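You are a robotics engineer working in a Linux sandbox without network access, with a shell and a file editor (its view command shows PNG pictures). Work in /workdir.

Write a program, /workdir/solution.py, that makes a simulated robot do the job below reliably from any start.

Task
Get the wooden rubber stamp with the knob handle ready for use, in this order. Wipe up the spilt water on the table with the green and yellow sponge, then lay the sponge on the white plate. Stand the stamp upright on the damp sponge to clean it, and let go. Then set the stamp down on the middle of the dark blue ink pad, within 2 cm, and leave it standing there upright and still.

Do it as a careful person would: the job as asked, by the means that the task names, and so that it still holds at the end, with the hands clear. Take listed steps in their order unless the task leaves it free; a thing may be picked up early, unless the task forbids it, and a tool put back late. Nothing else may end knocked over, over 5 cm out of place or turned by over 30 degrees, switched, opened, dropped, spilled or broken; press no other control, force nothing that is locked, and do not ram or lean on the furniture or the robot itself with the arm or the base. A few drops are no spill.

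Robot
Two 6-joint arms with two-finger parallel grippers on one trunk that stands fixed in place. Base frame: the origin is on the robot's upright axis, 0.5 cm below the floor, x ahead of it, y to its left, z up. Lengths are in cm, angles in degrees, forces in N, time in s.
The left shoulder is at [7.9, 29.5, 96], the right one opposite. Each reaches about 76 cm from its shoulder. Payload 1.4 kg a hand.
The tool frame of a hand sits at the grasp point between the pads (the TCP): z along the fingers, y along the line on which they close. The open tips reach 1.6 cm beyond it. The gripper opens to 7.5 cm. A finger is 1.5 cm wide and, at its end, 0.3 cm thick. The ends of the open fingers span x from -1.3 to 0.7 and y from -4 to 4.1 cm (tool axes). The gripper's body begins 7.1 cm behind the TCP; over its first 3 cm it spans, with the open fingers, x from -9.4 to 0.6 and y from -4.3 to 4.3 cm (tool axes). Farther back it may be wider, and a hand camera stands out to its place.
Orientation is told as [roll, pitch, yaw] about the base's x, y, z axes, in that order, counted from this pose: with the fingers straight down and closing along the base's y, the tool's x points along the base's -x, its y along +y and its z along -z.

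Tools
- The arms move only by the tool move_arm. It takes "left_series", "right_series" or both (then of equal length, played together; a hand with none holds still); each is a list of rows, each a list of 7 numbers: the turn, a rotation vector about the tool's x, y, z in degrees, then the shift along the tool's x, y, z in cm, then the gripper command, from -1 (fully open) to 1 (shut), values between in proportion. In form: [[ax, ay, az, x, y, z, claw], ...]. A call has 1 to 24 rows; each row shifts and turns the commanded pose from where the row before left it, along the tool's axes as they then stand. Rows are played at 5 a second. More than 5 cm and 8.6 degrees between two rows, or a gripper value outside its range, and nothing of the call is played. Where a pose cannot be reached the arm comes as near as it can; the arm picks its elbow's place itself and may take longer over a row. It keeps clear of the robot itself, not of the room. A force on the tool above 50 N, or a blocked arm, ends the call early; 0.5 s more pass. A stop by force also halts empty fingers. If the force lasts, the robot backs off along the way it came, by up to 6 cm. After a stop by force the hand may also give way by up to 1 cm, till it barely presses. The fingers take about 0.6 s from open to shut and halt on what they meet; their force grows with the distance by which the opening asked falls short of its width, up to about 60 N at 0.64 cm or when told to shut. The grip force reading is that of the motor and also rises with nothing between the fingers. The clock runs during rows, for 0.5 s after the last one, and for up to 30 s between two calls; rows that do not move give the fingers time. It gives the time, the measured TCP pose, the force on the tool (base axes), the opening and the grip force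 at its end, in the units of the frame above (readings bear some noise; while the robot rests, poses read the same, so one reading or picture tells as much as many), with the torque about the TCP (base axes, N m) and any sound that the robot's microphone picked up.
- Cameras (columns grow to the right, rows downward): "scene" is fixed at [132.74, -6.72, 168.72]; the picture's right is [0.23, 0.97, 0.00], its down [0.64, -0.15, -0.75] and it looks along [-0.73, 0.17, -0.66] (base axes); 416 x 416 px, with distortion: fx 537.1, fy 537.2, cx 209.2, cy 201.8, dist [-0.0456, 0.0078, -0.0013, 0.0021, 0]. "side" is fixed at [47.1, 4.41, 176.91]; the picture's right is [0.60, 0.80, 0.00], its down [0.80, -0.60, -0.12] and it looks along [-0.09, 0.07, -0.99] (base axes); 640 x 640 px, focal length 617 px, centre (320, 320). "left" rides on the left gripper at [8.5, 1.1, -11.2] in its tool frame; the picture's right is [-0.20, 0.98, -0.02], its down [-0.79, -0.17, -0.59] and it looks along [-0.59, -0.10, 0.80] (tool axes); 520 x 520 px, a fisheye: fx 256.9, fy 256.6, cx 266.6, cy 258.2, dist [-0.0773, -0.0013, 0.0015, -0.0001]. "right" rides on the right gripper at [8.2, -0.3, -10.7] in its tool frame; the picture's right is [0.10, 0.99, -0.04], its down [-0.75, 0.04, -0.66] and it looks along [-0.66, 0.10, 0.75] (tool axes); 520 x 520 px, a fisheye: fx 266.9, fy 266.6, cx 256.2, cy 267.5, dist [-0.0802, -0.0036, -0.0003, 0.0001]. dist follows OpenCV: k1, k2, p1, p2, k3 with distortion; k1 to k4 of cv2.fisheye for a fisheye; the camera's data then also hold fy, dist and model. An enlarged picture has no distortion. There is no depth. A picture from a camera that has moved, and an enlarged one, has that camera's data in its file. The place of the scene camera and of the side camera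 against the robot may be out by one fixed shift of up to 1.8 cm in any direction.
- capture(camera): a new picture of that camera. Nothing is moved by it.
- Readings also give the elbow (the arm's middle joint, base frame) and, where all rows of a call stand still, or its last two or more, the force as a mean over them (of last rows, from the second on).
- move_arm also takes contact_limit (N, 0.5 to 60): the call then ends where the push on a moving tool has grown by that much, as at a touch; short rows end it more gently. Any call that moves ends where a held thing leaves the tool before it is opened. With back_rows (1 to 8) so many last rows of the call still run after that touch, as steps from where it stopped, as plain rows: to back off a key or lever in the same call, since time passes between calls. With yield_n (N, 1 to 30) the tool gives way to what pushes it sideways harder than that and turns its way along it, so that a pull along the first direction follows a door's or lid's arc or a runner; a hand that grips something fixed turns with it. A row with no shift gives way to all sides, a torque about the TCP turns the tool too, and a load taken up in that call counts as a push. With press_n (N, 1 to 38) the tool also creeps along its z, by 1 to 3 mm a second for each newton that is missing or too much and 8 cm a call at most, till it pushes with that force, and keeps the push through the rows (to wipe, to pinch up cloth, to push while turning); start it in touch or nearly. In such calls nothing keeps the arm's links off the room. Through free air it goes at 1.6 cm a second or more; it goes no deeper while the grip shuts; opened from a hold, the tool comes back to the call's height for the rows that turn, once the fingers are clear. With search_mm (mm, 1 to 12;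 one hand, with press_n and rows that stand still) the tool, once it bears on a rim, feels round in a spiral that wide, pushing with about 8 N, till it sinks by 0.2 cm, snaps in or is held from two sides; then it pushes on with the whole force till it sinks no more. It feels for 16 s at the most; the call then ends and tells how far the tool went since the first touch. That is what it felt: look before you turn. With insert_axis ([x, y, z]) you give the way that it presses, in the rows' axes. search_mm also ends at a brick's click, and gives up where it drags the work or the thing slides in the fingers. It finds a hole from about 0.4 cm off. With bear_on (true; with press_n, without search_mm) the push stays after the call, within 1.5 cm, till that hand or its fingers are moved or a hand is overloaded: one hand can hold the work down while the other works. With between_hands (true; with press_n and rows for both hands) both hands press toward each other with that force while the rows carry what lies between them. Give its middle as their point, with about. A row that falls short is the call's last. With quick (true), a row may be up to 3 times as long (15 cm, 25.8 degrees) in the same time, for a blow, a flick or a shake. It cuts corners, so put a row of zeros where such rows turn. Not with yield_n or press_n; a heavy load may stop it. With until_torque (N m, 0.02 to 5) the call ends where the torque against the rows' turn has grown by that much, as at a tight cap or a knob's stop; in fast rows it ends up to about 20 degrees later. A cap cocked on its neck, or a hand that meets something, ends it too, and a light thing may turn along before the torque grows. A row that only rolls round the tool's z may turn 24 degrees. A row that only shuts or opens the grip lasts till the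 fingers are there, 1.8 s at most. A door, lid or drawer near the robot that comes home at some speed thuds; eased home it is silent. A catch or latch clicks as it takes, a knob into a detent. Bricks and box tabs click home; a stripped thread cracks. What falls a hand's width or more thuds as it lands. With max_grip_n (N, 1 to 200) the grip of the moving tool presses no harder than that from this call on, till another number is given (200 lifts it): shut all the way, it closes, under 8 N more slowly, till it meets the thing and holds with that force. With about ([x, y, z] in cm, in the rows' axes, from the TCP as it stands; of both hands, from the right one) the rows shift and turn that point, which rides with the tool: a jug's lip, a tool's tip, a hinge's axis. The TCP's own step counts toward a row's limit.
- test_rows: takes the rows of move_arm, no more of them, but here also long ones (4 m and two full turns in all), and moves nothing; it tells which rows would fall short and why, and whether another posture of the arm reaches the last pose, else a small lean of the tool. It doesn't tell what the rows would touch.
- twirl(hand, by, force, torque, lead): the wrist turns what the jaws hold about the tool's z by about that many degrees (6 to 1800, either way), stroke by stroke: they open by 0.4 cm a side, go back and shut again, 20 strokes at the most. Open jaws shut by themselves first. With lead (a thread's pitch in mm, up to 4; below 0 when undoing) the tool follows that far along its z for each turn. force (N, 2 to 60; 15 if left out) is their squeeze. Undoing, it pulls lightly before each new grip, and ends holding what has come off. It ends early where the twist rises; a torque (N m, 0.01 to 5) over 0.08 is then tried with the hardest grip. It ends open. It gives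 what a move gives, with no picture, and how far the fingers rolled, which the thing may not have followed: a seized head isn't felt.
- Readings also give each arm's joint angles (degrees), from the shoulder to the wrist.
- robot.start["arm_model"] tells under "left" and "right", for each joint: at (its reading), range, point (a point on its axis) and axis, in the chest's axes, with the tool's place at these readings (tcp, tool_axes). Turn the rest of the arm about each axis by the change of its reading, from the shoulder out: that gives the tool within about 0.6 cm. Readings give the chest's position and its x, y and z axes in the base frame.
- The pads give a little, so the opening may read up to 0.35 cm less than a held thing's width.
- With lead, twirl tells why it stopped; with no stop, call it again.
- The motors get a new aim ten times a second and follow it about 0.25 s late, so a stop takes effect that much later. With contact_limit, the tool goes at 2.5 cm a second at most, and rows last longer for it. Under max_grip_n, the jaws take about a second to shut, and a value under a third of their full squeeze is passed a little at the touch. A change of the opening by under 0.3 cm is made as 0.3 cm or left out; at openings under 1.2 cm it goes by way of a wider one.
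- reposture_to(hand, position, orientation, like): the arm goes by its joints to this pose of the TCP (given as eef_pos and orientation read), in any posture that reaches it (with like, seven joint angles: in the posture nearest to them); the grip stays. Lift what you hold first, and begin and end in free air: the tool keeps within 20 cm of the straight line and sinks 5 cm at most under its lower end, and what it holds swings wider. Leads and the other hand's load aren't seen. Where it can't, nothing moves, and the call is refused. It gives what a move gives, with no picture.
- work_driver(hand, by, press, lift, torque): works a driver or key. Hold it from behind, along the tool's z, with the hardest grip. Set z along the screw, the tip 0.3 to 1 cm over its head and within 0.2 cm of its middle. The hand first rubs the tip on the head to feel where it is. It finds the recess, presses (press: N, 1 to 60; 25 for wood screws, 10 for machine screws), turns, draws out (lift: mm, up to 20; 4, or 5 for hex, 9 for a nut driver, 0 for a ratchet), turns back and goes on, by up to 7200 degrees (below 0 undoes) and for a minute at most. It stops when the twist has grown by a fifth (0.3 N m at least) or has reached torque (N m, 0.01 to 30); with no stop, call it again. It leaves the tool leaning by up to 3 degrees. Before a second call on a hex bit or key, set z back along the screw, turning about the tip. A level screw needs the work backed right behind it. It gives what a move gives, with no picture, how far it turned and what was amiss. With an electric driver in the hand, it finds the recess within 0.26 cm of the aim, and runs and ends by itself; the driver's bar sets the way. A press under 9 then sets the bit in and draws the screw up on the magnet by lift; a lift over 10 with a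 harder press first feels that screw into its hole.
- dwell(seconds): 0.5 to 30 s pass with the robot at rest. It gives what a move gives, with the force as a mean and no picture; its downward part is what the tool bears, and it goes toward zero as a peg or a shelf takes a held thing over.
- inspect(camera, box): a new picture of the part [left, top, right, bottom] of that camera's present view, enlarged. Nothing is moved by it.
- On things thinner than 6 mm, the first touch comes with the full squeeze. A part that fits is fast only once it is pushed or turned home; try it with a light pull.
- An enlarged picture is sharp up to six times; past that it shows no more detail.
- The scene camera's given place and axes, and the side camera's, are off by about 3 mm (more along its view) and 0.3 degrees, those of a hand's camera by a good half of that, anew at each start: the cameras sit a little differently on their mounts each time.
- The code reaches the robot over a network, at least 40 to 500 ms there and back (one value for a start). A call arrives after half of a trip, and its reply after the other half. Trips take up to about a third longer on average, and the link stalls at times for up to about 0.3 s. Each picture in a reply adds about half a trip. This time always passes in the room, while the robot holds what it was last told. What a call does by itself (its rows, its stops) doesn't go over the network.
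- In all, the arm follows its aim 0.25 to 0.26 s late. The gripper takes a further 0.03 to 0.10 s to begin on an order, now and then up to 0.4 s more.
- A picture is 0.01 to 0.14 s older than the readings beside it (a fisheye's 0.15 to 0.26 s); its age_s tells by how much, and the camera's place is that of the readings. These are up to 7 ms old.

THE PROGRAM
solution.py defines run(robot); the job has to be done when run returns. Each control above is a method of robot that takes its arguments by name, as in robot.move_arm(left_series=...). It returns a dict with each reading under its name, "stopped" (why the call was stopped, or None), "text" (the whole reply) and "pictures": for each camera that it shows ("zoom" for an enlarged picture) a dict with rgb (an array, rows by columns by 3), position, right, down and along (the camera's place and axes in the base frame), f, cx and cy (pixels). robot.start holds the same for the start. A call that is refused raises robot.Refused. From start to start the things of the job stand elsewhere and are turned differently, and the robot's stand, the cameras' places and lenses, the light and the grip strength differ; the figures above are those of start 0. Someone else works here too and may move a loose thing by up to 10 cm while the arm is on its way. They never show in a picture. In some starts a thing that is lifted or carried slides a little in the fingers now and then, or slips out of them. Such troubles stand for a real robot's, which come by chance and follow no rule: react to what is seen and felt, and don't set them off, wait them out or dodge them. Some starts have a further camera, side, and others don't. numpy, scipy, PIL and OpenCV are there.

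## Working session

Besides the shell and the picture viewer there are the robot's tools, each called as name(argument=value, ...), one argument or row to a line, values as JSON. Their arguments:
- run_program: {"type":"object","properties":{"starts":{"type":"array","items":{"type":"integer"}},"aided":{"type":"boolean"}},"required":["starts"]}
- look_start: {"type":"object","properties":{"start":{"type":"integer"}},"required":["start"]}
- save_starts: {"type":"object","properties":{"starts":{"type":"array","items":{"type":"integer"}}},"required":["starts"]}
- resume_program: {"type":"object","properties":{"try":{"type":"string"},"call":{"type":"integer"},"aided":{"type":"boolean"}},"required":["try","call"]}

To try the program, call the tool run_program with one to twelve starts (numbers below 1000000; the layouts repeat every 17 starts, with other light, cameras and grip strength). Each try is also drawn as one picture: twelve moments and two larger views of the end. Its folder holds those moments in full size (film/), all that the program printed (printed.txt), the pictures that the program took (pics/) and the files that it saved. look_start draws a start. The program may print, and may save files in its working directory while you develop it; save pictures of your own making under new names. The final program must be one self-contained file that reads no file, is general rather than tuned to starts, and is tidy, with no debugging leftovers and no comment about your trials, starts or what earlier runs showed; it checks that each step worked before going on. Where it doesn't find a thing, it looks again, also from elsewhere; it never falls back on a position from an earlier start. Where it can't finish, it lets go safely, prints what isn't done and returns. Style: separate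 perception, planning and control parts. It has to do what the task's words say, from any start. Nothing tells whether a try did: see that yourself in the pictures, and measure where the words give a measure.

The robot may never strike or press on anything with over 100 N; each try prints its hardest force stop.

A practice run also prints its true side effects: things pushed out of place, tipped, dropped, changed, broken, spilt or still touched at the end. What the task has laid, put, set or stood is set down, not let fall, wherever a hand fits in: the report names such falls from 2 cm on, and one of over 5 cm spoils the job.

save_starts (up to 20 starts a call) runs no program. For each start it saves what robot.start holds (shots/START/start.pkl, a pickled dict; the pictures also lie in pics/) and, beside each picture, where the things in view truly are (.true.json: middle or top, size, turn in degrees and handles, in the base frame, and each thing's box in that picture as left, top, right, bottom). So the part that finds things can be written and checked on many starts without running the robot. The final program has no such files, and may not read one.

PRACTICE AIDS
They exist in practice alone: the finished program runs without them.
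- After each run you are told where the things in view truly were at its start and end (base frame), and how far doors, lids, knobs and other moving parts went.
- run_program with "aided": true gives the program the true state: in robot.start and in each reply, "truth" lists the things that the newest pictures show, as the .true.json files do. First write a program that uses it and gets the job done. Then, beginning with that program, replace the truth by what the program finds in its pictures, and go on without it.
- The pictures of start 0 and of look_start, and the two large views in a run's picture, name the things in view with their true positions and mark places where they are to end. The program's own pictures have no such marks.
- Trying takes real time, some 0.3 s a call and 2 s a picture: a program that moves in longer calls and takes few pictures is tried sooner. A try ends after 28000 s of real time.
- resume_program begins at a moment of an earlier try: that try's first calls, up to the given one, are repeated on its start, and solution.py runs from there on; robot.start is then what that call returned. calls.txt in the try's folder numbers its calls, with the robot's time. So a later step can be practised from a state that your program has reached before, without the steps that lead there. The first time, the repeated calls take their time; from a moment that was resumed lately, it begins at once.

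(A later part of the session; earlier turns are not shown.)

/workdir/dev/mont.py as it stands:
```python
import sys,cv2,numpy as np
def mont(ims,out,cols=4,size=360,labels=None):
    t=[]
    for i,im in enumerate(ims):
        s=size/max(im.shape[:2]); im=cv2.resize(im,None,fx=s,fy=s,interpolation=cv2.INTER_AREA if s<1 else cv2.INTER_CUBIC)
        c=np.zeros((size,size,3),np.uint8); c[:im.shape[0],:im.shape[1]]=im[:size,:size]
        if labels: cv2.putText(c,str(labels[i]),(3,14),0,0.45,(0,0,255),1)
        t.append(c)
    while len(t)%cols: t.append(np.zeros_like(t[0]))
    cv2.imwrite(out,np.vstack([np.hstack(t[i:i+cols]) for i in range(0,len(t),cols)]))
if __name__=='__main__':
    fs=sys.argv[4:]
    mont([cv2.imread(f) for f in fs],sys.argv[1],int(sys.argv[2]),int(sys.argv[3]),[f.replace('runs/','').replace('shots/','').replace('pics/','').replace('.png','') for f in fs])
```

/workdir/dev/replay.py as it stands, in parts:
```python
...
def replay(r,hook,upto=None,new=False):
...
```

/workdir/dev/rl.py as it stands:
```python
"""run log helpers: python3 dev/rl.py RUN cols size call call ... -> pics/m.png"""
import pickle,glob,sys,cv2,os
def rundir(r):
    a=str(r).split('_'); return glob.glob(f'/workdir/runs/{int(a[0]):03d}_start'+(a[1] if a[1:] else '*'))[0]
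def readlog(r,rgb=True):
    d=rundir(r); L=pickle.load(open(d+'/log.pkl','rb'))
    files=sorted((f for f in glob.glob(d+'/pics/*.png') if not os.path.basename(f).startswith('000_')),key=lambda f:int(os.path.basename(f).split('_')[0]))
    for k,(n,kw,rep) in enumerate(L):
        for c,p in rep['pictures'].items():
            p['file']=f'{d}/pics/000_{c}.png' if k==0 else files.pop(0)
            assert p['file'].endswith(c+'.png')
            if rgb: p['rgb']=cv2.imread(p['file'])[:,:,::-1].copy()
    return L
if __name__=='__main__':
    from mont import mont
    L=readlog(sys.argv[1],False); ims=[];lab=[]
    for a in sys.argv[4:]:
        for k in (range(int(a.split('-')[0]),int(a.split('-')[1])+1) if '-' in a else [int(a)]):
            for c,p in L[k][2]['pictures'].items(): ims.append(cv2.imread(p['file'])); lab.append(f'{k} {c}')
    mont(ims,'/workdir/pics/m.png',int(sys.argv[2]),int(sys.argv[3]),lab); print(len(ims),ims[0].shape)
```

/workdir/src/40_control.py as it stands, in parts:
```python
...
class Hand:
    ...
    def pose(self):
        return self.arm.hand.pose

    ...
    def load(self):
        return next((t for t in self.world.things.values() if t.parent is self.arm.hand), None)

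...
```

View /workdir/pics/m.png

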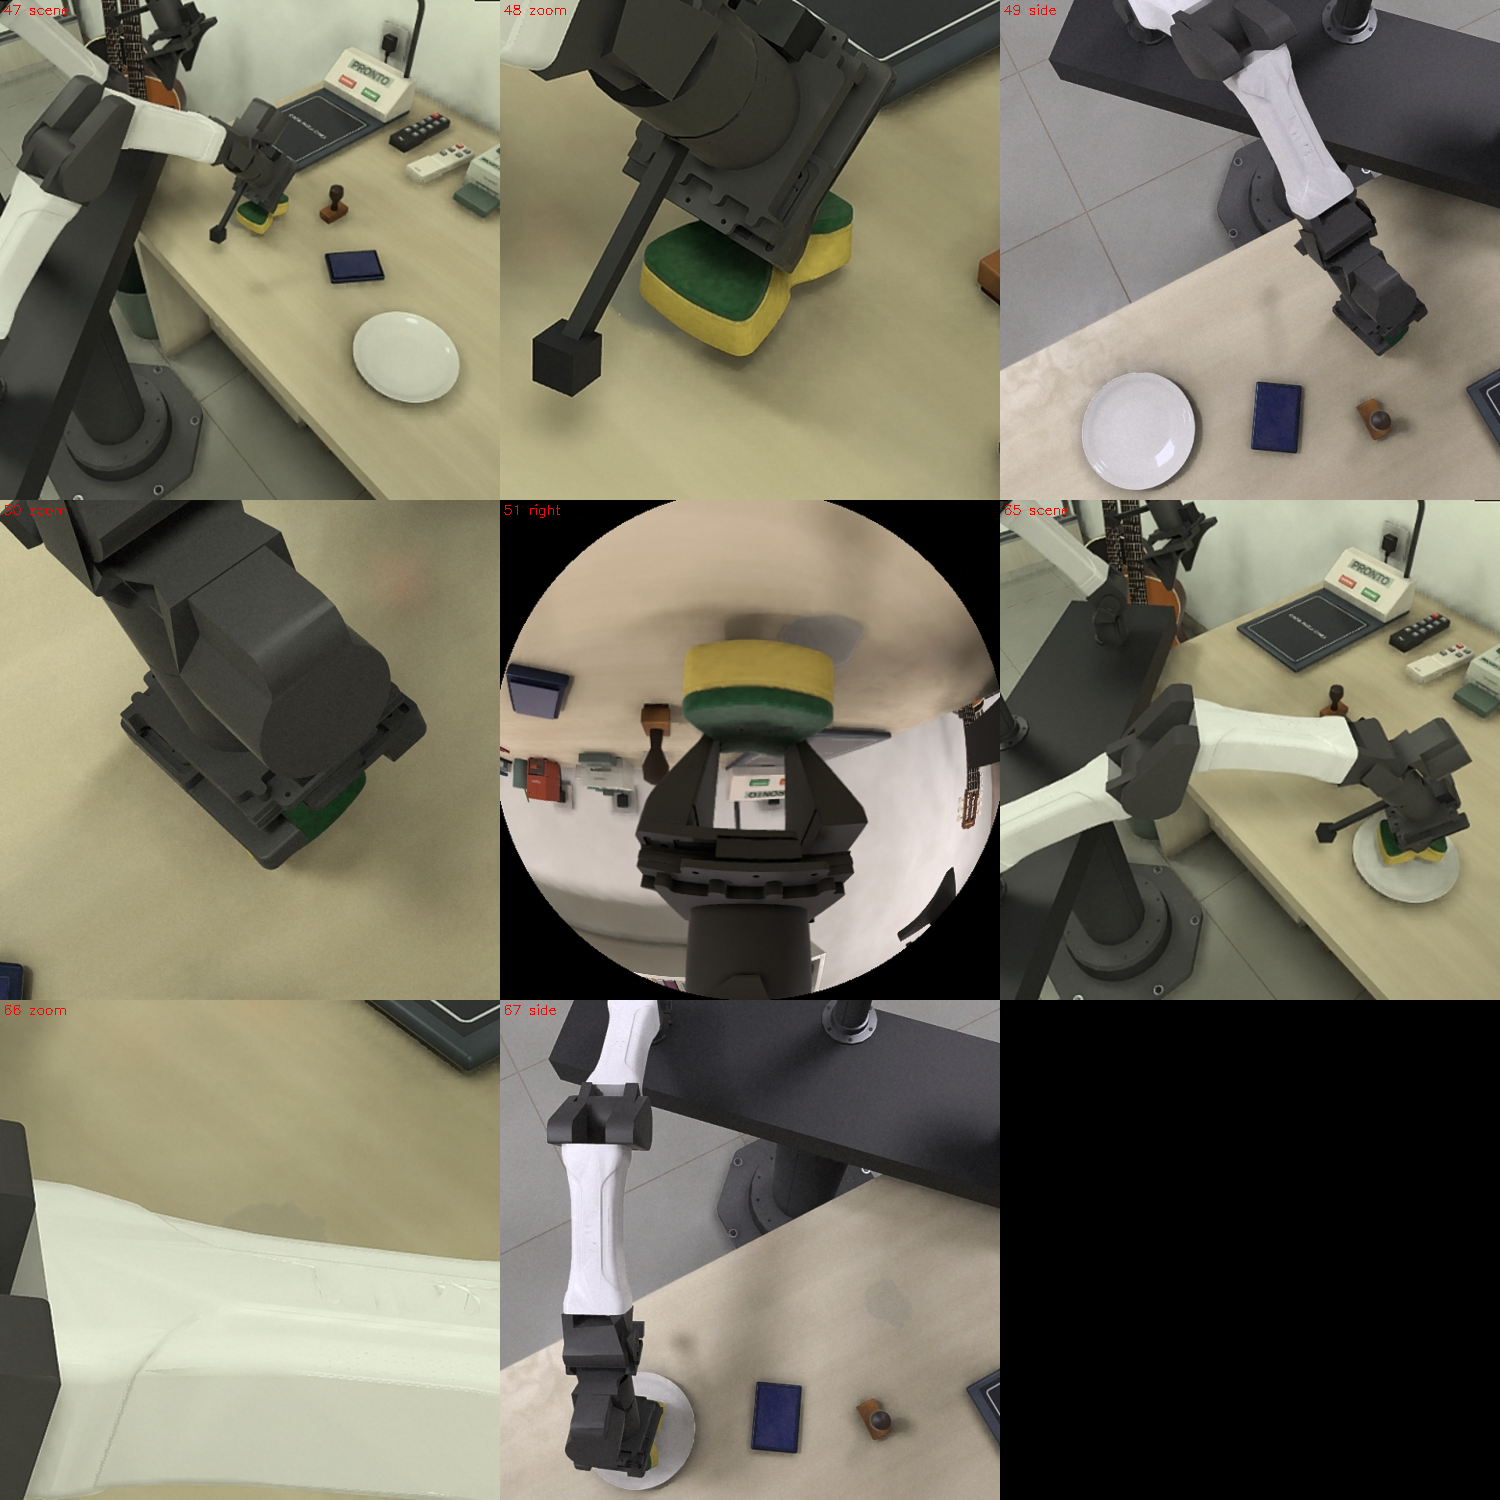

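```bash
cd /workdir && for d in runs/007* runs/008* runs/009*; do echo == $d $(grep -m1 offset $d/debug.txt | cut -c1-70); grep -m1 -B1 -A2 "wipe>move" $d/debug.txt | cut -c1-150 | sed -e 's/.*spo\*/spo*/' -e 's/wipe>move><genexpr>//' ; grep -m1 "water left" $d/debug.txt; done
```

```text
== runs/007_start3
== runs/008_start0
== runs/008_start1
== runs/008_start15
== runs/008_start2
== runs/008_start6
== runs/008_start7
== runs/009_start10 offset [-0.69 0.61 -0.1 ] table 76.00200935464002 [76.0, 77.4] [1.
spo* 0.69 [-0.1  0.   0. ] z2.8 tilt 3/ | sta 0.94 cpu 0.5
36 t34 r  n7 p[32.14 18.   79.05] e[0.18 0.26 1.17] T27 F[1.5, 2.9, 1.6] o3.98 g6.4 
37 t37 r  n12 p[25.17 22.24 78.97] e[0.96 0.1  1.08] T28 F[-1.3, -6.4, 2.1] o3.98 g7.1 
38 t40 r  n11 p[31.59 18.98 78.7 ] e[-0.37  1.24  0.82] T27 F[-2.4, 0.0, 0.7] o3.98 g6.7 
   water left 0 shown 1.0 puddle [25.7  21.35 75.9 ] 41.5
== runs/009_start11 offset [-0.89 -0.27 0.41] table 75.90173910006256 [75.9, 77.3] [1.03
spo* 0.50 [-0.   0.2  0. ] z2.2 tilt 8/ | sta 0.93 cpu 1.1
36 t47 l  n6 p[23.04 23.86 78.18] e[ 0.27 -0.24  0.54] T3 F[0.5, 0.9, 5.6] o3.92 g9.0 
37 t51 l  n13 p[22.45 15.35 78.14] e[-0.4   1.38  0.44] T3 F[-0.4, 5.1, 5.3] o3.89 g9.0 
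38 t54 l  n12 p[23.48 22.6  77.94] e[ 0.71 -1.5   0.3 ] T3 F[2.0, -4.7, 5.0] o3.92 g9.1 
   water left 0 shown 0.9928571428571429 puddle [22.43 18.89 76.31] 35.0
== runs/009_start12 offset [ 0.38 -0.77 -0.36] table 76.68830316649957 [76.7, 78.1] [1.
spo* 0.70 [-0.2  0.1  0. ] z2.8 tilt 0/ | sta 0.95 cpu 0.5
36 t41 r  n6 p[33.64 20.43 79.8 ] e[0.33 0.19 1.22] T33 F[0.0, 0.0, 3.1] o3.75 g7.7 
37 t44 r  n11 p[26.81 24.53 79.74] e[0.86 0.12 1.15] T33 F[-1.3, -6.3, 2.0] o3.75 g7.9 
38 t47 r  n10 p[32.79 21.6  79.43] e[-0.52  1.36  0.85] T33 F[-3.2, -3.1, 1.1] o3.78 g8.1 
   water left 0 shown 1.0 puddle [28.18 22.26 76.32] 34.5
== runs/009_start13 offset [ 0.72 1.19 -0.16] table 76.30268874627865 [76.2, 77.6] [0.98
spo* 0.66 [-0.  -0.2  0.2] z3.1 tilt 3/ | sta 0.97 cpu 0.5
52 t39 r  n7 p[39.48 18.08 80.26] e[0.1  0.27 1.2 ] T40 F[-7.0, -9.1, 3.1] o3.92 g7.1 
53 t42 r  n12 p[31.82 23.23 80.32] e[1.12 0.43 1.26] T40 F[-1.4, -7.7, 2.4] o3.92 g7.7 
54 t45 r  n12 p[39.17 18.63 80.4 ] e[-0.21  0.82  1.34] T40 F[-4.6, -4.6, 1.2] o3.92 g6.9 
   water left 261 shown 1.0 puddle [36.36 20.44 76.14] 38.75
== runs/009_start14 offset [-0.62 0.26 -0.12] table 76.30594138766818 [76.3, 77.7] [0.98
spo* 0.76 [-0.  -0.   0.1] z2.5 tilt 1/ | sta 0.96 cpu 0.5
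50 t41 r  n6 p[32.51 18.15 78.72] e[0.09 0.29 1.11] T24 F[-0.5, -1.7, 2.8] o3.89 g7.1 
51 t44 r  n11 p[26.06 22.34 78.74] e[0.93 0.28 1.13] T24 F[1.4, 0.5, 1.4] o3.89 g7.6 
52 t47 r  n10 p[31.95 19.27 78.44] e[-0.47  1.41  0.83] T24 F[-3.1, -3.3, 1.4] o3.89 g8.0 
   water left 0 shown 1.0 puddle [25.83 20.95 76.18] 35.0
== runs/009_start15 offset [1.23 1.16 0.12] table 75.20073836015382 [75.2, 76.6] [0.98 0.9
spo* 0.72 [-0.2  0.1 -0.3] z2.1 tilt 4/ | sta 0.94 cpu 0.3
34 t34 l  n6 p[59.96 25.62 78.49] e[0.18 0.07 0.69] T29 F[-8.7, 0.6, 3.0] o3.82 g6.5 
35 t37 l  n13 p[60.22 16.   78.54] e[0.48 0.47 0.7 ] T29 F[-5.5, 3.7, 1.1] o3.82 g6.8 
36 t40 l  n12 p[60.44 24.47 78.24] e[ 0.66 -1.08  0.44] T29 F[6.0, -2.5, 0.3] o3.85 g6.4 
   water left 0 shown 0.6556291390728477 puddle [60.54 21.86 75.32] 37.75
== runs/009_start16 offset [-0.8 -0.65 -0.08] table 76.48982170011156 [76.4, 77.8] [1.
spo* 0.67 [-0.1  0.  -0.2] z2.7 tilt 2/ | sta 0.96 cpu 0.6
49 t43 r  n6 p[37.31 16.92 79.67] e[0.44 0.13 0.91] T29 F[1.1, 2.0, 2.9] o3.75 g7.3 
50 t46 r  n12 p[29.34 21.63 79.74] e[0.74 0.15 1.  ] T29 F[-2.2, -7.2, 0.2] o3.75 g7.5 
51 t49 r  n12 p[36.62 17.46 79.61] e[-0.25  0.67  0.85] T29 F[-8.5, -9.4, 0.5] o3.75 g7.7 
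   water left 0 shown 1.0 puddle [31.41 18.67 76.41] 34.75
== runs/009_start4 offset [ 0.48 0.17 -0.38] table 75.15349052439197 [75.1, 76.5] [0.98
spo* 0.68 [ 0.  -0.1 -0.3] z1.8 tilt 1/ | sta 0.95 cpu 0.3
35 t32 l  n5 p[29.92 16.92 77.69] e[ 0.38 -0.02  0.47] T4 F[1.6, 0.2, 1.6] o3.8 g9.4 
36 t36 l  n14 p[33.27 27.14 77.55] e[-0.12 -0.59  0.22] T3 F[-4.1, -1.2, 3.0] o3.8 g9.3 
37 t39 l  n14 p[30.12 17.63 77.51] e[0.58 0.69 0.29] T4 F[-0.4, 3.7, 3.5] o3.8 g9.6 
   water left 0 shown 1.0 puddle [31.73 22.4  74.77] 40.5
== runs/009_start5 offset [-0.53 -0.83 -0.12] table 75.5000209455209 [75.5, 76.9] [1.03 1
spo* 0.65 [-0.1 -0.1 -0. ] z2.7 tilt 0/ | sta 0.93 cpu 0.7
50 t60 r  n6 p[33.43 19.99 78.38] e[0.26 0.3  1.18] T30 F[-0.5, -1.4, 2.5] o3.92 g7.0 
51 t64 r  n12 p[26.03 24.55 78.39] e[0.8 0.3 1.2] T30 F[-2.4, -7.5, 1.4] o3.92 g7.5 
52 t67 r  n11 p[32.77 21.15 78.04] e[-0.4   1.46  0.84] T30 F[4.3, 10.7, 0.7] o3.92 g7.2 
   water left 0 shown 1.0 puddle [27.73 21.65 75.38] 33.5
== runs/009_start6 offset [ 0.83 -0.94 -0.31] table 76.80209341574857 [76.8, 78.2] [1.04
spo* 0.63 [-0.1  0.1 -0.2] z2.1 tilt 7/ | sta 0.93 cpu 0.4
33 t33 l  n6 p[24.59 21.42 79.74] e[ 0.23 -0.06  0.53] T3 F[-1.0, 1.6, 4.1] o3.92 g8.0 
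34 t36 l  n13 p[23.72 11.71 79.73] e[-0.38  1.25  0.43] T3 F[-1.9, 4.8, 4.0] o3.92 g7.7 
35 t40 l  n12 p[24.89 20.25 79.53] e[ 0.53 -1.23  0.32] T3 F[1.5, -3.0, 2.7] o3.92 g7.9 
   water left 21 shown 1.0 puddle [25.24 15.52 76.49] 40.25
== runs/009_start8 offset [-0.94 -1.04 -1.05] table 76.87691729918242 [76.8, 78.2] [0.98
spo* 0.63 [-0.1  0.1  0.2] z2.8 tilt 2/ | sta 0.94 cpu 0.3
74 t80 r  n6 p[33.72 17.49 80.  ] e[-0.07  0.03  1.07] T28 F[-5.0, -5.9, 2.4] o3.87 g8.2 
75 t83 r  n11 p[27.11 21.75 80.16] e[0.87 0.04 1.21] T28 F[-0.7, -5.0, 1.4] o3.87 g7.9 
76 t85 r  n10 p[33.27 18.67 79.91] e[-0.52  1.21  0.98] T28 F[-2.3, -1.7, 1.3] o3.87 g7.6 
   water left 0 shown 1.0 puddle [27.65 17.82 75.83] 34.5
== runs/009_start9 offset [-0.61 0.71 -0.23] table 76.1312898785221 [76.1, 77.5] [1.02 0
spo* 0.66 [-0.1 -0.  -0.1] z1.4 tilt 4/ | sta 0.95 cpu 0.6
52 t40 r  n5 p[28.46 21.07 79.8 ] e[0.07 0.16 0.98] T28 F[-4.8, -6.9, 2.1] o3.8 g7.2 
53 t44 r  n12 p[36.42 16.83 79.52] e[-0.3   0.68  0.7 ] T28 F[-6.8, -7.0, 2.2] o3.8 g7.4 
54 t46 r  n12 p[29.32 21.1  79.74] e[0.93 0.19 0.92] T28 F[-1.6, -5.7, 2.2] o3.8 g7.6 
   water left 131 shown 1.0 puddle [32.06 18.7  75.9 ] 35.5grep: runs/007_start3/debug.txt: No such file or directory
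grep: runs/007_start3/debug.txt: No such file or directory
grep: runs/007_start3/debug.txt: No such file or directory
grep: runs/008_start0/debug.txt: No such file or directory
grep: runs/008_start0/debug.txt: No such file or directory
grep: runs/008_start0/debug.txt: No such file or directory
grep: runs/008_start1/debug.txt: No such file or directory
grep: runs/008_start1/debug.txt: No such file or directory
grep: runs/008_start1/debug.txt: No such file or directory
grep: runs/008_start15/debug.txt: No such file or directory
grep: runs/008_start15/debug.txt: No such file or directory
grep: runs/008_start15/debug.txt: No such file or directory
grep: runs/008_start2/debug.txt: No such file or directory
grep: runs/008_start2/debug.txt: No such file or directory
grep: runs/008_start2/debug.txt: No such file or directory
grep: runs/008_start6/debug.txt: No such file or directory
grep: runs/008_start6/debug.txt: No such file or directory
grep: runs/008_start6/debug.txt: No such file or directory
grep: runs/008_start7/debug.txt: No such file or directory
grep: runs/008_start7/debug.txt: No such file or directory
grep: runs/008_start7/debug.txt: No such file or directory
```

```bash
cd /workdir && sed -n 48,72p runs/009_start13/calls.txt | cut -c1-160; python3 - <<'E'
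import pickle,numpy as np
L=pickle.load(open('runs/009_start13/log.pkl','rb'))
for k in (18,30,45,51,62,70):
    for o in L[k][2].get('truth') or []:
        if 'sponge' in o['name'] or 'water' in o['name'] or 'spill' in o['name']: print(k,o)
print(L[48][1]); print(L[53][2]['text'])
E
cat dev/replay.py; cat build.sh
```

```text
48 36.0 s inspect
49 36.1 s capture
50 36.2 s inspect
51 36.3 s capture
52 38.8 s move_arm
53 41.9 s move_arm
54 44.9 s move_arm
55 47.9 s move_arm
56 50.7 s move_arm
57 52.2 s move_arm
58 52.3 s capture
59 52.4 s inspect
60 52.5 s capture
61 52.6 s inspect
62 52.7 s capture
63 56.8 s move_arm
64 60.2 s move_arm
65 60.2 s capture
66 60.3 s inspect
67 60.4 s capture
68 60.5 s inspect
69 60.9 s capture
70 61.0 s capture
71 65.2 s move_arm
72 68.4 s move_arm
18 {'name': 'sponge', 'centre': [38.6, 1.9, 77.9], 'corners': [[34.8, 5.8, 76.5], [33.5, -0.1, 77.9], [42.3, -2.0, 79.1], [43.6, 3.8, 77.9]], 'top_z': 79.4}
30 {'name': 'sponge', 'centre': [38.6, 1.9, 77.9], 'corners': [[34.8, 5.8, 76.5], [33.5, -0.1, 77.9], [42.3, -2.0, 79.1], [43.6, 3.8, 77.9]], 'top_z': 79.4}
45 {'name': 'sponge', 'centre': [38.4, 1.3, 79.7], 'corners': [[34.9, 5.4, 78.4], [33.5, -0.8, 78.5], [41.8, -2.7, 78.6], [43.2, 3.5, 78.5]], 'top_z': 81.6}
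51 {'name': 'sponge', 'centre': [39.5, 16.6, 81.0], 'corners': [[38.8, 21.9, 80.2], [34.4, 14.6, 80.1], [39.8, 11.3, 82.1], [44.3, 18.8, 82.1]], 'top_z': 83.1}
62 {'name': 'sponge', 'centre': [39.2, 16.8, 79.4], 'corners': [[38.3, 22.0, 78.3], [34.2, 14.5, 78.8], [39.8, 11.4, 78.2], [43.9, 19.2, 80.3]], 'top_z': 81.6}
70 {'name': 'sponge', 'centre': [65.7, -11.4, 81.6], 'corners': [[60.8, -9.0, 80.8], [62.0, -15.2, 80.3], [70.5, -13.4, 82.6], [69.1, -7.4, 80.6]], 'top_z': 83.7}
{'camera': 'scene', 'box': [168, 122, 270, 224]}
clock: 41.9
left_eef_pos: [20.93, 32.58, 100.15]
left_orientation: [0.6, -22.5, -13.8]
left_force: [0.0, -0.3, -0.8]
left_torque: [0.01, 0.01, 0.0]
left_opening: 7.5
left_finger_force: 0.0
left_joint angles: [-13.3, -36.9, 0.0, 124.5, 71.8, 80.5, -25.2]
left_elbow: [-7.51, 26.8, 117.11]
right_eef_pos: [31.82, 23.23, 80.32]
right_orientation: [7.3, -41.8, 55.4]
right_force: [-1.4, -7.7, 2.4]
right_torque: [0.06, -0.08, 0.07]
right_opening: 3.92
right_finger_force: 7.7
right_joint angles: [63.1, 53.8, 0.0, 74.6, 9.2, 87.8, 5.7]
right_elbow: [16.59, -9.21, 111.59]
right joints allow a turn about the tool's z of: [110.0, -120.0]
chest position: [-0.01, 0.01, 95.99]
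chest axes: [[1.0, 0.0, 0.0], [0.0, 1.0, 0.0], [0.0, 0.0, 1.0]]
"""Replays a run's log through the run's own solution.py (or current src with --new), calling hook(job,pictures,callno) after each look."""
import sys,numpy as np,cv2,glob
from rl import *
from mont import mont
class Done(Exception): pass
class Replay:
    class Refused(Exception): pass
    def __init__(s,L,upto=None): s.L=L; s.k=0; s.start=L[0][2]; s.upto=upto or len(L)-1
    def __getattr__(s,name):
        def call(**kw):
            if s.k>=s.upto: raise Done
            s.k+=1; n,k,rep=s.L[s.k]
            if n!=name or k.get('camera')!=kw.get('camera') or set(k)!=set(kw): print('DIVERGED at',s.k,n,name); raise Done
            return rep
        return call
def replay(r,hook,upto=None,new=False):
    src=''.join(open(f).read() for f in sorted(glob.glob('/workdir/src/*.py'))) if new else open(rundir(r)+'/solution.py').read().split('# ---- DEBUG TAIL')[0]
    G={}; exec(compile(src,'sol','exec'),G); R=Replay(readlog(r),upto); look=G['Job'].look
    def spy(self,*a,**k):
        out=look(self,*a,**k); hook(G,self,out,R.k); return out
    G['Job'].look=spy
    try: G['run'](R)
    except Done: pass
#!/bin/sh
# ./build.sh [debug]
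cd /workdir
cat src/*.py > solution.py
if [ "$1" = debug ]; then cat dev/debug_tail.py >> solution.py; fi
python3 -m py_compile solution.py && rm -rf __pycache__
```

```bash
cd /workdir/dev && cat > t13.py <<'E'
import sys,numpy as np
from replay import *
np.set_printoptions(precision=2,suppress=True,linewidth=200)
def hook(G,job,pics,k):
    W=job.world; s=job.sponge
    for h in job.hands:
        if h.load is s or np.linalg.norm(h.pose[:3,3]-s.centre)<10:
            print(k,h.arm.side,'err',h.arm.error,'true up in tool',h.pose[2,:3],'read',h.arm.read_pose[2,:3],'z',round(h.pose[2,3]-W.table,2),'| sponge up in tool',(G['inverse'](h.pose)@s.pose)[:3,2],(G['inverse'](h.pose)@s.pose)[:3,3])
replay(sys.argv[1],hook,int(sys.argv[2]))
E
python3 t13.py 9_13 120; python3 t13.py 9_9 90;  python3 t13.py 9_6 70
```

```text
24 right err [-0.22  0.01  0.63  1.67  1.14 -0.63  1.75  1.57 -0.26] true up in tool [-0.64 -0.01 -0.77] read [-0.63  0.04 -0.77] z 9.15 | sponge up in tool [-0.64 -0.01 -0.77] [4.54 0.67 8.1 ]
30 right err [-0.06  0.07  0.65  1.46  1.09 -0.87  1.69  1.58 -0.35] true up in tool [-0.64  0.01 -0.76] read [-0.64  0.06 -0.76] z 5.87 | sponge up in tool [-0.64  0.01 -0.76] [ 2.93 -0.47  5.21]
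45 right err [-0.13  0.08  0.39  2.11  1.16 -0.49  1.82  1.63 -0.37] true up in tool [-0.64 -0.02 -0.77] read [-0.64  0.04 -0.77] z 4.72 | sponge up in tool [-0.64  0.1  -0.76] [ 2.05 -0.25  2.37]
51 right err [ 0.16 -0.1   0.12  3.08  1.22 -0.57  1.82  1.49 -0.5 ] true up in tool [-0.63  0.1  -0.77] read [-0.67  0.11 -0.73] z 6.12 | sponge up in tool [-0.6   0.09 -0.8 ] [ 1.87 -0.28  2.08]
62 right err [ 0.21 -0.02  0.21  3.28  1.2  -0.66  1.76  1.46 -0.53] true up in tool [-0.57  0.09 -0.81] read [-0.62  0.11 -0.78] z 4.61 | sponge up in tool [-0.59  0.08 -0.8 ] [ 1.83 -0.31  2.12]
70 right err [ 0.16 -0.12  0.1   3.09  0.83 -0.16  1.75  1.45 -0.53] true up in tool [-0.6   0.09 -0.8 ] read [-0.64  0.11 -0.76] z 6.54 | sponge up in tool [-0.62  0.02 -0.78] [ 1.89 -0.08  2.33]
77 right err [ 0.07 -0.21  0.32  3.    1.5  -0.55  1.82  1.46 -0.58] true up in tool [-0.62  0.01 -0.79] read [-0.66  0.03 -0.75] z 5.66 | sponge up in tool [-0.6   0.09 -0.8 ] [ 1.86 -0.3   2.17]
89 right err [ 0.2  -0.19  0.3   3.06  1.44 -0.69  1.75  1.48 -0.59] true up in tool [-0.56  0.1  -0.83] read [-0.6   0.12 -0.79] z 5.26 | sponge up in tool [-0.59  0.08 -0.8 ] [ 1.84 -0.31  2.15]
97 right err [ 0.19 -0.32  0.33  2.97  0.85 -0.16  1.77  1.49 -0.59] true up in tool [-0.6   0.09 -0.8 ] read [-0.64  0.11 -0.76] z 6.65 | sponge up in tool [-0.62  0.03 -0.79] [ 1.88 -0.09  2.34]
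104 right err [ 0.12 -0.36  0.56  3.15  1.37 -0.45  1.86  1.5  -0.67] true up in tool [-0.59  0.03 -0.8 ] read [-0.64  0.04 -0.77] z 4.4 | sponge up in tool [-0.59  0.07 -0.8 ] [ 1.81 -0.29  2.17]
116 right err [ 0.23 -0.33  0.51  3.17  1.36 -0.65  1.8   1.54 -0.67] true up in tool [-0.56  0.09 -0.83] read [-0.6   0.11 -0.79] z 5.24 | sponge up in tool [-0.59  0.08 -0.8 ] [ 1.83 -0.3   2.14]
24 right err [-0.08  0.35 -0.49 -0.11  0.31 -2.56 -0.77  1.02 -0.61] true up in tool [-0.47  0.   -0.88] read [-0.46  0.02 -0.89] z 9.47 | sponge up in tool [-0.47  0.   -0.88] [ 3.85 -0.09  8.68]
30 right err [-0.05  0.37 -0.3  -0.22  0.28 -2.81 -0.79  1.   -0.57] true up in tool [-0.47  0.   -0.88] read [-0.46  0.02 -0.89] z 5.86 | sponge up in tool [-0.47  0.   -0.88] [ 2.15 -0.02  5.49]
44 right err [-0.06  0.39 -0.43 -0.    0.23 -3.01 -0.73  1.01 -0.62] true up in tool [-0.47 -0.03 -0.88] read [-0.47 -0.   -0.88] z 4.81 | sponge up in tool [-0.48  0.03 -0.88] [ 1.45 -0.15  2.34]
51 right err [ 0.06  0.43  0.52 -0.11  1.04 -2.85 -0.68  0.85 -0.49] true up in tool [-0.46  0.01 -0.89] read [-0.47  0.05 -0.88] z 4.41 | sponge up in tool [-0.44  0.07 -0.89] [ 1.31 -0.25  2.36]
62 right err [ 0.03  0.45  0.56 -0.26  1.22 -2.81 -0.68  0.84 -0.51] true up in tool [-0.43  0.06 -0.9 ] read [-0.44  0.1  -0.89] z 5.03 | sponge up in tool [-0.44  0.07 -0.9 ] [ 1.27 -0.31  2.31]
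70 right err [ 0.06 -0.15  1.47 -1.22 -0.11 -2.74 -0.71  1.09 -0.02] true up in tool [-0.45  0.09 -0.89] read [-0.45  0.11 -0.89] z 6.67 | sponge up in tool [-0.44  0.06 -0.9 ] [ 1.31 -0.29  2.18]
77 right err [-0.07 -0.    2.32 -1.34  0.91 -2.95 -0.58  1.09 -0.05] true up in tool [-0.44  0.04 -0.9 ] read [-0.45  0.08 -0.89] z 4.9 | sponge up in tool [-0.44  0.07 -0.9 ] [ 1.27 -0.25  2.42]
88 right err [-0.03  0.09  2.28 -1.44  1.17 -2.99 -0.62  1.13 -0.1 ] true up in tool [-0.42  0.05 -0.9 ] read [-0.43  0.1  -0.9 ] z 5.01 | sponge up in tool [-0.43  0.07 -0.9 ] [ 1.26 -0.28  2.32]
16 left err [-0.36  0.27  0.38  0.32  1.77 -0.56  0.89 -1.31 -0.45] true up in tool [-0.  0. -1.] read [-0.02 -0.03 -1.  ] z 9.26 | sponge up in tool [-0.  0. -1.] [ 0.01 -0.38  9.26]
20 left err [-0.44  0.31  0.32  0.37  1.88 -0.54  0.94 -1.27 -0.52] true up in tool [-0.01  0.   -1.  ] read [-0.03 -0.03 -1.  ] z 6.02 | sponge up in tool [-0.01  0.   -1.  ] [ 0.33 -0.24  6.02]
28 left err [-0.36  0.36  0.13  0.5   1.92 -0.57  0.96 -1.32 -0.62] true up in tool [ 0.03 -0.   -1.  ] read [ 0.01 -0.03 -1.  ] z 4.4 | sponge up in tool [ 0.01 -0.04 -1.  ] [-0.05 -0.1   3.09]
32 left err [-0.27  0.45 -0.2   0.89  1.74 -0.66  1.03 -1.23 -0.6 ] true up in tool [ 0.02 -0.03 -1.  ] read [ 0.01 -0.07 -1.  ] z 5.61 | sponge up in tool [ 0.01  0.1  -1.  ] [ 0.04 -0.29  3.07]
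42 left err [-0.29  0.42 -0.22  0.69  1.98 -0.6   1.03 -1.24 -0.56] true up in tool [ 0.03  0.1  -1.  ] read [ 0.03  0.06 -1.  ] z 6.53 | sponge up in tool [ 0.    0.11 -0.99] [ 0.03 -0.42  3.02]
47 left err [-0.27  0.42 -0.22  1.15  1.68 -0.2   1.06 -1.22 -0.58] true up in tool [ 0.01  0.11 -0.99] read [ 0.01  0.07 -1.  ] z 5.83 | sponge up in tool [ 0.03  0.06 -1.  ] [-0.02 -0.17  2.99]
51 left err [-0.24  0.47 -0.31  1.46  1.54 -0.37  1.13 -1.14 -0.59] true up in tool [ 0.05  0.07 -1.  ] read [ 0.02  0.04 -1.  ] z 5.38 | sponge up in tool [ 0.02  0.06 -1.  ] [-0.06 -0.28  3.13]
61 left err [-0.23  0.52 -0.46  1.7   1.14 -0.48  1.22 -1.09 -0.61] true up in tool [ 0.05  0.04 -1.  ] read [ 0.02  0.02 -1.  ] z 6.4 | sponge up in tool [ 0.03  0.05 -1.  ] [-0.08 -0.28  3.17]
66 left err [-0.24  0.47 -0.43  1.57  1.3  -0.33  1.15 -1.06 -0.63] true up in tool [ 0.01  0.05 -1.  ] read [ 0.01  0.01 -1.  ] z 5.98 | sponge up in tool [ 0.04  0.05 -1.  ] [-0.07 -0.23  3.07]
70 left err [-0.12  0.46 -0.46  1.55  1.35 -0.47  1.11 -1.12 -0.6 ] true up in tool [ 0.03  0.05 -1.  ] read [ 0.03  0.02 -1.  ] z 5.9 | sponge up in tool [ 0.03  0.07 -1.  ] [-0.07 -0.29  3.12]
```

```bash
cd /workdir && grep -n "isn't where" runs/009_start15/debug.txt | head -2; awk '/stamp isn.t where/{c++} c<2' runs/009_start15/debug.txt | tail -32 | cut -c1-200; echo; grep -B5 -A4 "held up" runs/009_start8/debug.txt | cut -c1-210
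```

```text
72:Trying again: the stamp isn't where it was
80:Trying again: the stamp isn't where it was
   look 78: pla UNSEEN 0.42 | pad 0.45 | spo UNSEEN 0.41 | sta 0.94 cpu 1.7
79 t109 r take>move><genexpr> n6 p[69.31 -9.92 83.6 ] e[ 0.23 -0.43  0.66] T53 F[-6.6, -1.8, 1.1] o7.49 g0.0 
   look 82: pla UNSEEN 0.42 | pad UNSEEN 0.44 | spo UNSEEN 0.40 | sta 0.95 cpu 1.6
83 t112 r take>creep><genexpr> n4 p[69.41 -9.72 82.78] e[ 0.33 -0.6   0.74] T53 F[-6.3, -3.1, 1.6] o7.49 g0.0 
84 t113 r take>creep><genexpr> n2 p[69.46 -9.53 82.57] e[ 0.47 -0.63  0.72] T53 F[-6.1, -2.0, 0.5] o7.49 g0.1 
85 t115 r take>creep><genexpr> n4 p[69.83 -9.4  81.22] e[ 0.46 -0.64  0.65] T53 F[1.5, -0.8, -0.1] o7.49 g0.0 
86 t116 r take>creep><genexpr> n4 p[70.21 -9.27 80.04] e[ 0.45 -0.65  0.6 ] T53 F[-13.4, -5.0, 1.5] o7.49 g0.0 
87 t118 r take>grip n6 p[70.36 -9.08 80.22] e[ 0.6  -0.46  0.78] T53 F[-7.23, -2.77, 1.33] o2.74 g56.5 
88 t120 r take>lift>raise_aim n6 p[69.7  -9.27 81.93] e[-0.06 -0.65 -1.79] T53 F[-1.4, -0.5, -2.7] o2.74 g56.2 
   look 91: pla UNSEEN 0.44 | pad 0.46 | spo UNSEEN 0.41 | sta* 0.91 [-0.2 -0.2 -0.3] z1.3 tilt 4/4 cpu 1.4
92 t126 r set_down>carry>travel><genexpr> n16 p[47.34 -4.66 85.76] e[ 0.59 -0.38 -0.51] T42 F[3.0, 1.0, -1.2] o2.74 g55.8 
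93 t130 r set_down>carry>travel><genexpr> n16 p[23.35 -7.2  86.55] e[ 0.58 -0.24 -0.16] T53 F[3.3, 0.7, -0.5] o2.74 g56.7 
   look 96: pla 0.73 | pad 0.61 | spo 0.90 | sta* 0.74 [ 0.1  0.1 -0. ] z6.1 tilt 1/1 cpu 0.7
97 t132 r set_down>move><genexpr> n4 p[22.57 -6.52 85.58] e[ 0.47 -0.07  0.22] T53 F[5.1, -0.8, -0.2] o2.74 g56.7 
98 t134 r set_down>creep><genexpr> n3 p[22.27 -6.58 84.99] e[ 0.55 -0.19  0.21] T53 F[0.9, -1.3, 1.4] o2.74 g56.2 
99 t135 r set_down>lower>raise_aim n2 p[22.18 -6.52 84.16] e[ 0.46 -0.13  0.18] T53 F[0.5, -0.8, 1.3] o2.74 g56.5 
100 t136 r set_down>lower>raise_aim n2 p[22.26 -6.48 84.04] e[ 0.54 -0.09  0.36] T53 F[-0.4, -0.1, 2.3] o2.74 g55.7 
   look 103: pla 0.64 | pad 0.60 | spo 0.88 | sta* 0.82 [0.1 0.2 0. ] z3.7 tilt 1/1 cpu 0.9
104 t140 r set_down>let_go>grip n6 p[22.19 -6.57 83.8 ] e[ 0.47 -0.18  0.12] T53 F[-0.43, -0.24, 1.29] o7.49 g0.1 
105 t142 r set_down>let_go>move><genexpr> n8 p[22.85 -8.96 89.96] e[ 0.14 -0.17 -0.53] T53 F[-0.2, 1.8, -2.9] o7.49 g0.1 
106 t146 r set_down>park>travel><genexpr> n15 p[ 20.31 -32.35  99.93] e[0.34 0.   0.03] T20 F[-0.3, 2.5, -2.7] o7.49 g0.1 
   look 110: pla 0.72 | pad 0.93 | spo 0.65 | sta 0.76 [ -6.1 -55.5  -6. ] z-1.1 tilt 82/0 cpu 3.0
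111 t154 r take>travel><genexpr> n15 p[ 19.14 -62.54  84.79] e[ 0.45 -0.04  0.54] T27 F[-5.1, 7.9, 1.4] o7.49 g0.0 
   look 114: pla 0.74 | pad 0.88 | spo 0.65 | sta 0.47 [-10.8 -53.2  -6.4] z-0.9 tilt 106/0 cpu 6.7
Trying again: the stamp isn't where it was
115 t163 r recover>let_go>move><genexpr> n7 p[ 19.74 -62.87  89.61] e[-0.16 -0.12 -0.37] T26 F[-1.7, 1.4, -1.8] o7.49 g0.0 
   look 118: pla 0.73 | pad 0.89 | spo 0.70 | sta 0.67 [ 0.2  0.  -0. ] z3.6 tilt 3/0 cpu 7.2
119 t174 r find>clear>park>travel><genexpr> n14 p[ 20.43 -32.93 100.07] e[ 0.47 -0.14  0.26] T20 F[0.4, -1.7, 0.4] o7.49 g0.1 
120 t178 r take>travel><genexpr> n12 p[22.18 -9.13 90.98] e[ 0.19 -0.47 -0.11] T20 F[0.2, -3.6, 0.5] o7.49 g0.1 
   look 123: pla 0.73 | pad 0.94 | spo 0.84 | sta 0.59 cpu 7.4
124 t187 r take>move><genexpr> n6 p[22.69 -7.68 87.56] e[ 0.41 -0.    0.35] T16 F[0.6, 0.0, 2.2] o7.49 g0.0 
   look 127: pla 0.68 | pad 0.94 | spo 0.73 | sta 0.64 [ -7.9 -57.6  -7.2] z-1.6 tilt 104/0 cpu 6.6

22 t19 r wipe>take>creep><genexpr> n5 p[32.33  2.03 80.8 ] e[ 0.32 -0.07  0.45] T29 F[1.0, -0.6, 1.4] o7.5 g0.2 
23 t20 r wipe>take>creep><genexpr> n4 p[32.17  2.18 79.62] e[ 0.31 -0.09  0.46] T28 F[-0.2, -1.2, 2.2] o7.5 g0.3 
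24 t23 r wipe>take>grip n6 p[32.21  2.15 79.64] e[ 0.35 -0.12  0.48] T28 F[-1.27, -1.99, 1.93] o5.55 g3.8 stopped in row 3 (right hand): the held thing left the tool; the commanded pose is now the measured one
25 t23 r wipe>take>grip n2 p[32.2   2.18 79.64] e[-0.01  0.03  0.  ] T29 F[1.34, 0.62, 0.81] o4.67 g6.5 stopped in row 1 (right hand): the held thing left the tool; the commanded pose is now the measured one
26 t24 r wipe>take>grip n2 p[32.22  2.18 79.71] e[0.02 0.   0.07] T29 F[0.73, 0.35, 1.03] o3.85 g8.3 stopped in row 2 (right hand): the held thing left the tool; the commanded pose is now the measured one
Trying again: the right fingers are held up
27 t26 r recover>let_go>grip n6 p[32.25  2.16 79.7 ] e[ 0.03 -0.02 -0.01] T29 F[0.02, -0.09, 0.34] o7.46 g0.1 
28 t28 r recover>let_go>move><genexpr> n8 p[32.37  0.85 85.73] e[-0.26 -0.1  -0.83] T29 F[0.5, 0.9, -2.6] o7.46 g0.0 
   look 31: pla 0.89 | pad 0.78 | spo 0.96 | sta 0.94 cpu 0.4
32 t33 r wipe>find>clear>park>travel><genexpr> n16 p[ 21.34 -32.87  99.76] e[-0.06  0.1  -0.19] T24 F[-0.3, 2.5, -1.7] o7.46 g0.1 
--
43 t45 r wipe>take>creep><genexpr> n4 p[31.9   2.18 79.68] e[0.3  0.06 0.53] T28 F[0.5, -0.4, 2.5] o7.46 g0.2 
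44 t46 r wipe>take>creep><genexpr> n2 p[31.94  2.16 79.42] e[0.32 0.09 0.48] T28 F[4.0, 1.5, -0.4] o7.46 g0.1 
45 t47 r wipe>take>grip n6 p[31.89  2.21 79.38] e[0.27 0.14 0.44] T28 F[0.74, -0.76, 1.6] o4.58 g6.3 stopped in row 5 (right hand): the held thing left the tool; the commanded pose is now the measured one
46 t48 r wipe>take>grip n2 p[31.93  2.18 79.39] e[ 0.04 -0.03  0.01] T28 F[-0.04, -0.25, 0.35] o4.12 g7.7 stopped in row 1 (right hand): the held thing left the tool; the commanded pose is now the measured one
47 t49 r wipe>take>grip n2 p[31.96  2.16 79.4 ] e[ 0.03 -0.02  0.01] T28 F[-0.02, -0.38, 0.72] o3.87 g8.4 stopped in row 2 (right hand): the held thing left the tool; the commanded pose is now the measured one
Trying again: the right fingers are held up
48 t51 r recover>let_go>grip n6 p[31.98  2.15 79.41] e[ 0.02 -0.01  0.01] T28 F[-0.39, -0.33, 0.04] o7.48 g0.2 
49 t53 r recover>let_go>move><genexpr> n8 p[32.06  0.76 85.51] e[-0.25 -0.16 -0.76] T28 F[-0.9, 0.2, -2.6] o7.48 g0.0 
   look 52: pla 0.91 | pad 0.77 | spo 0.96 [-0.1  0.  -0. ] z0.0 tilt 0/ | sta 0.94 cpu 0.4
53 t58 r wipe>find>clear>park>travel><genexpr> n16 p[ 21.29 -33.03  99.66] e[-0.1  -0.06 -0.33] T24 F[0.0, 2.5, -1.4] o7.48 g0.1 
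```

```bash
cd /workdir && python3 dev/rl.py 9_15 3 560 107-110 121-123 76 78
```

```text
9 (416, 416, 3)
```

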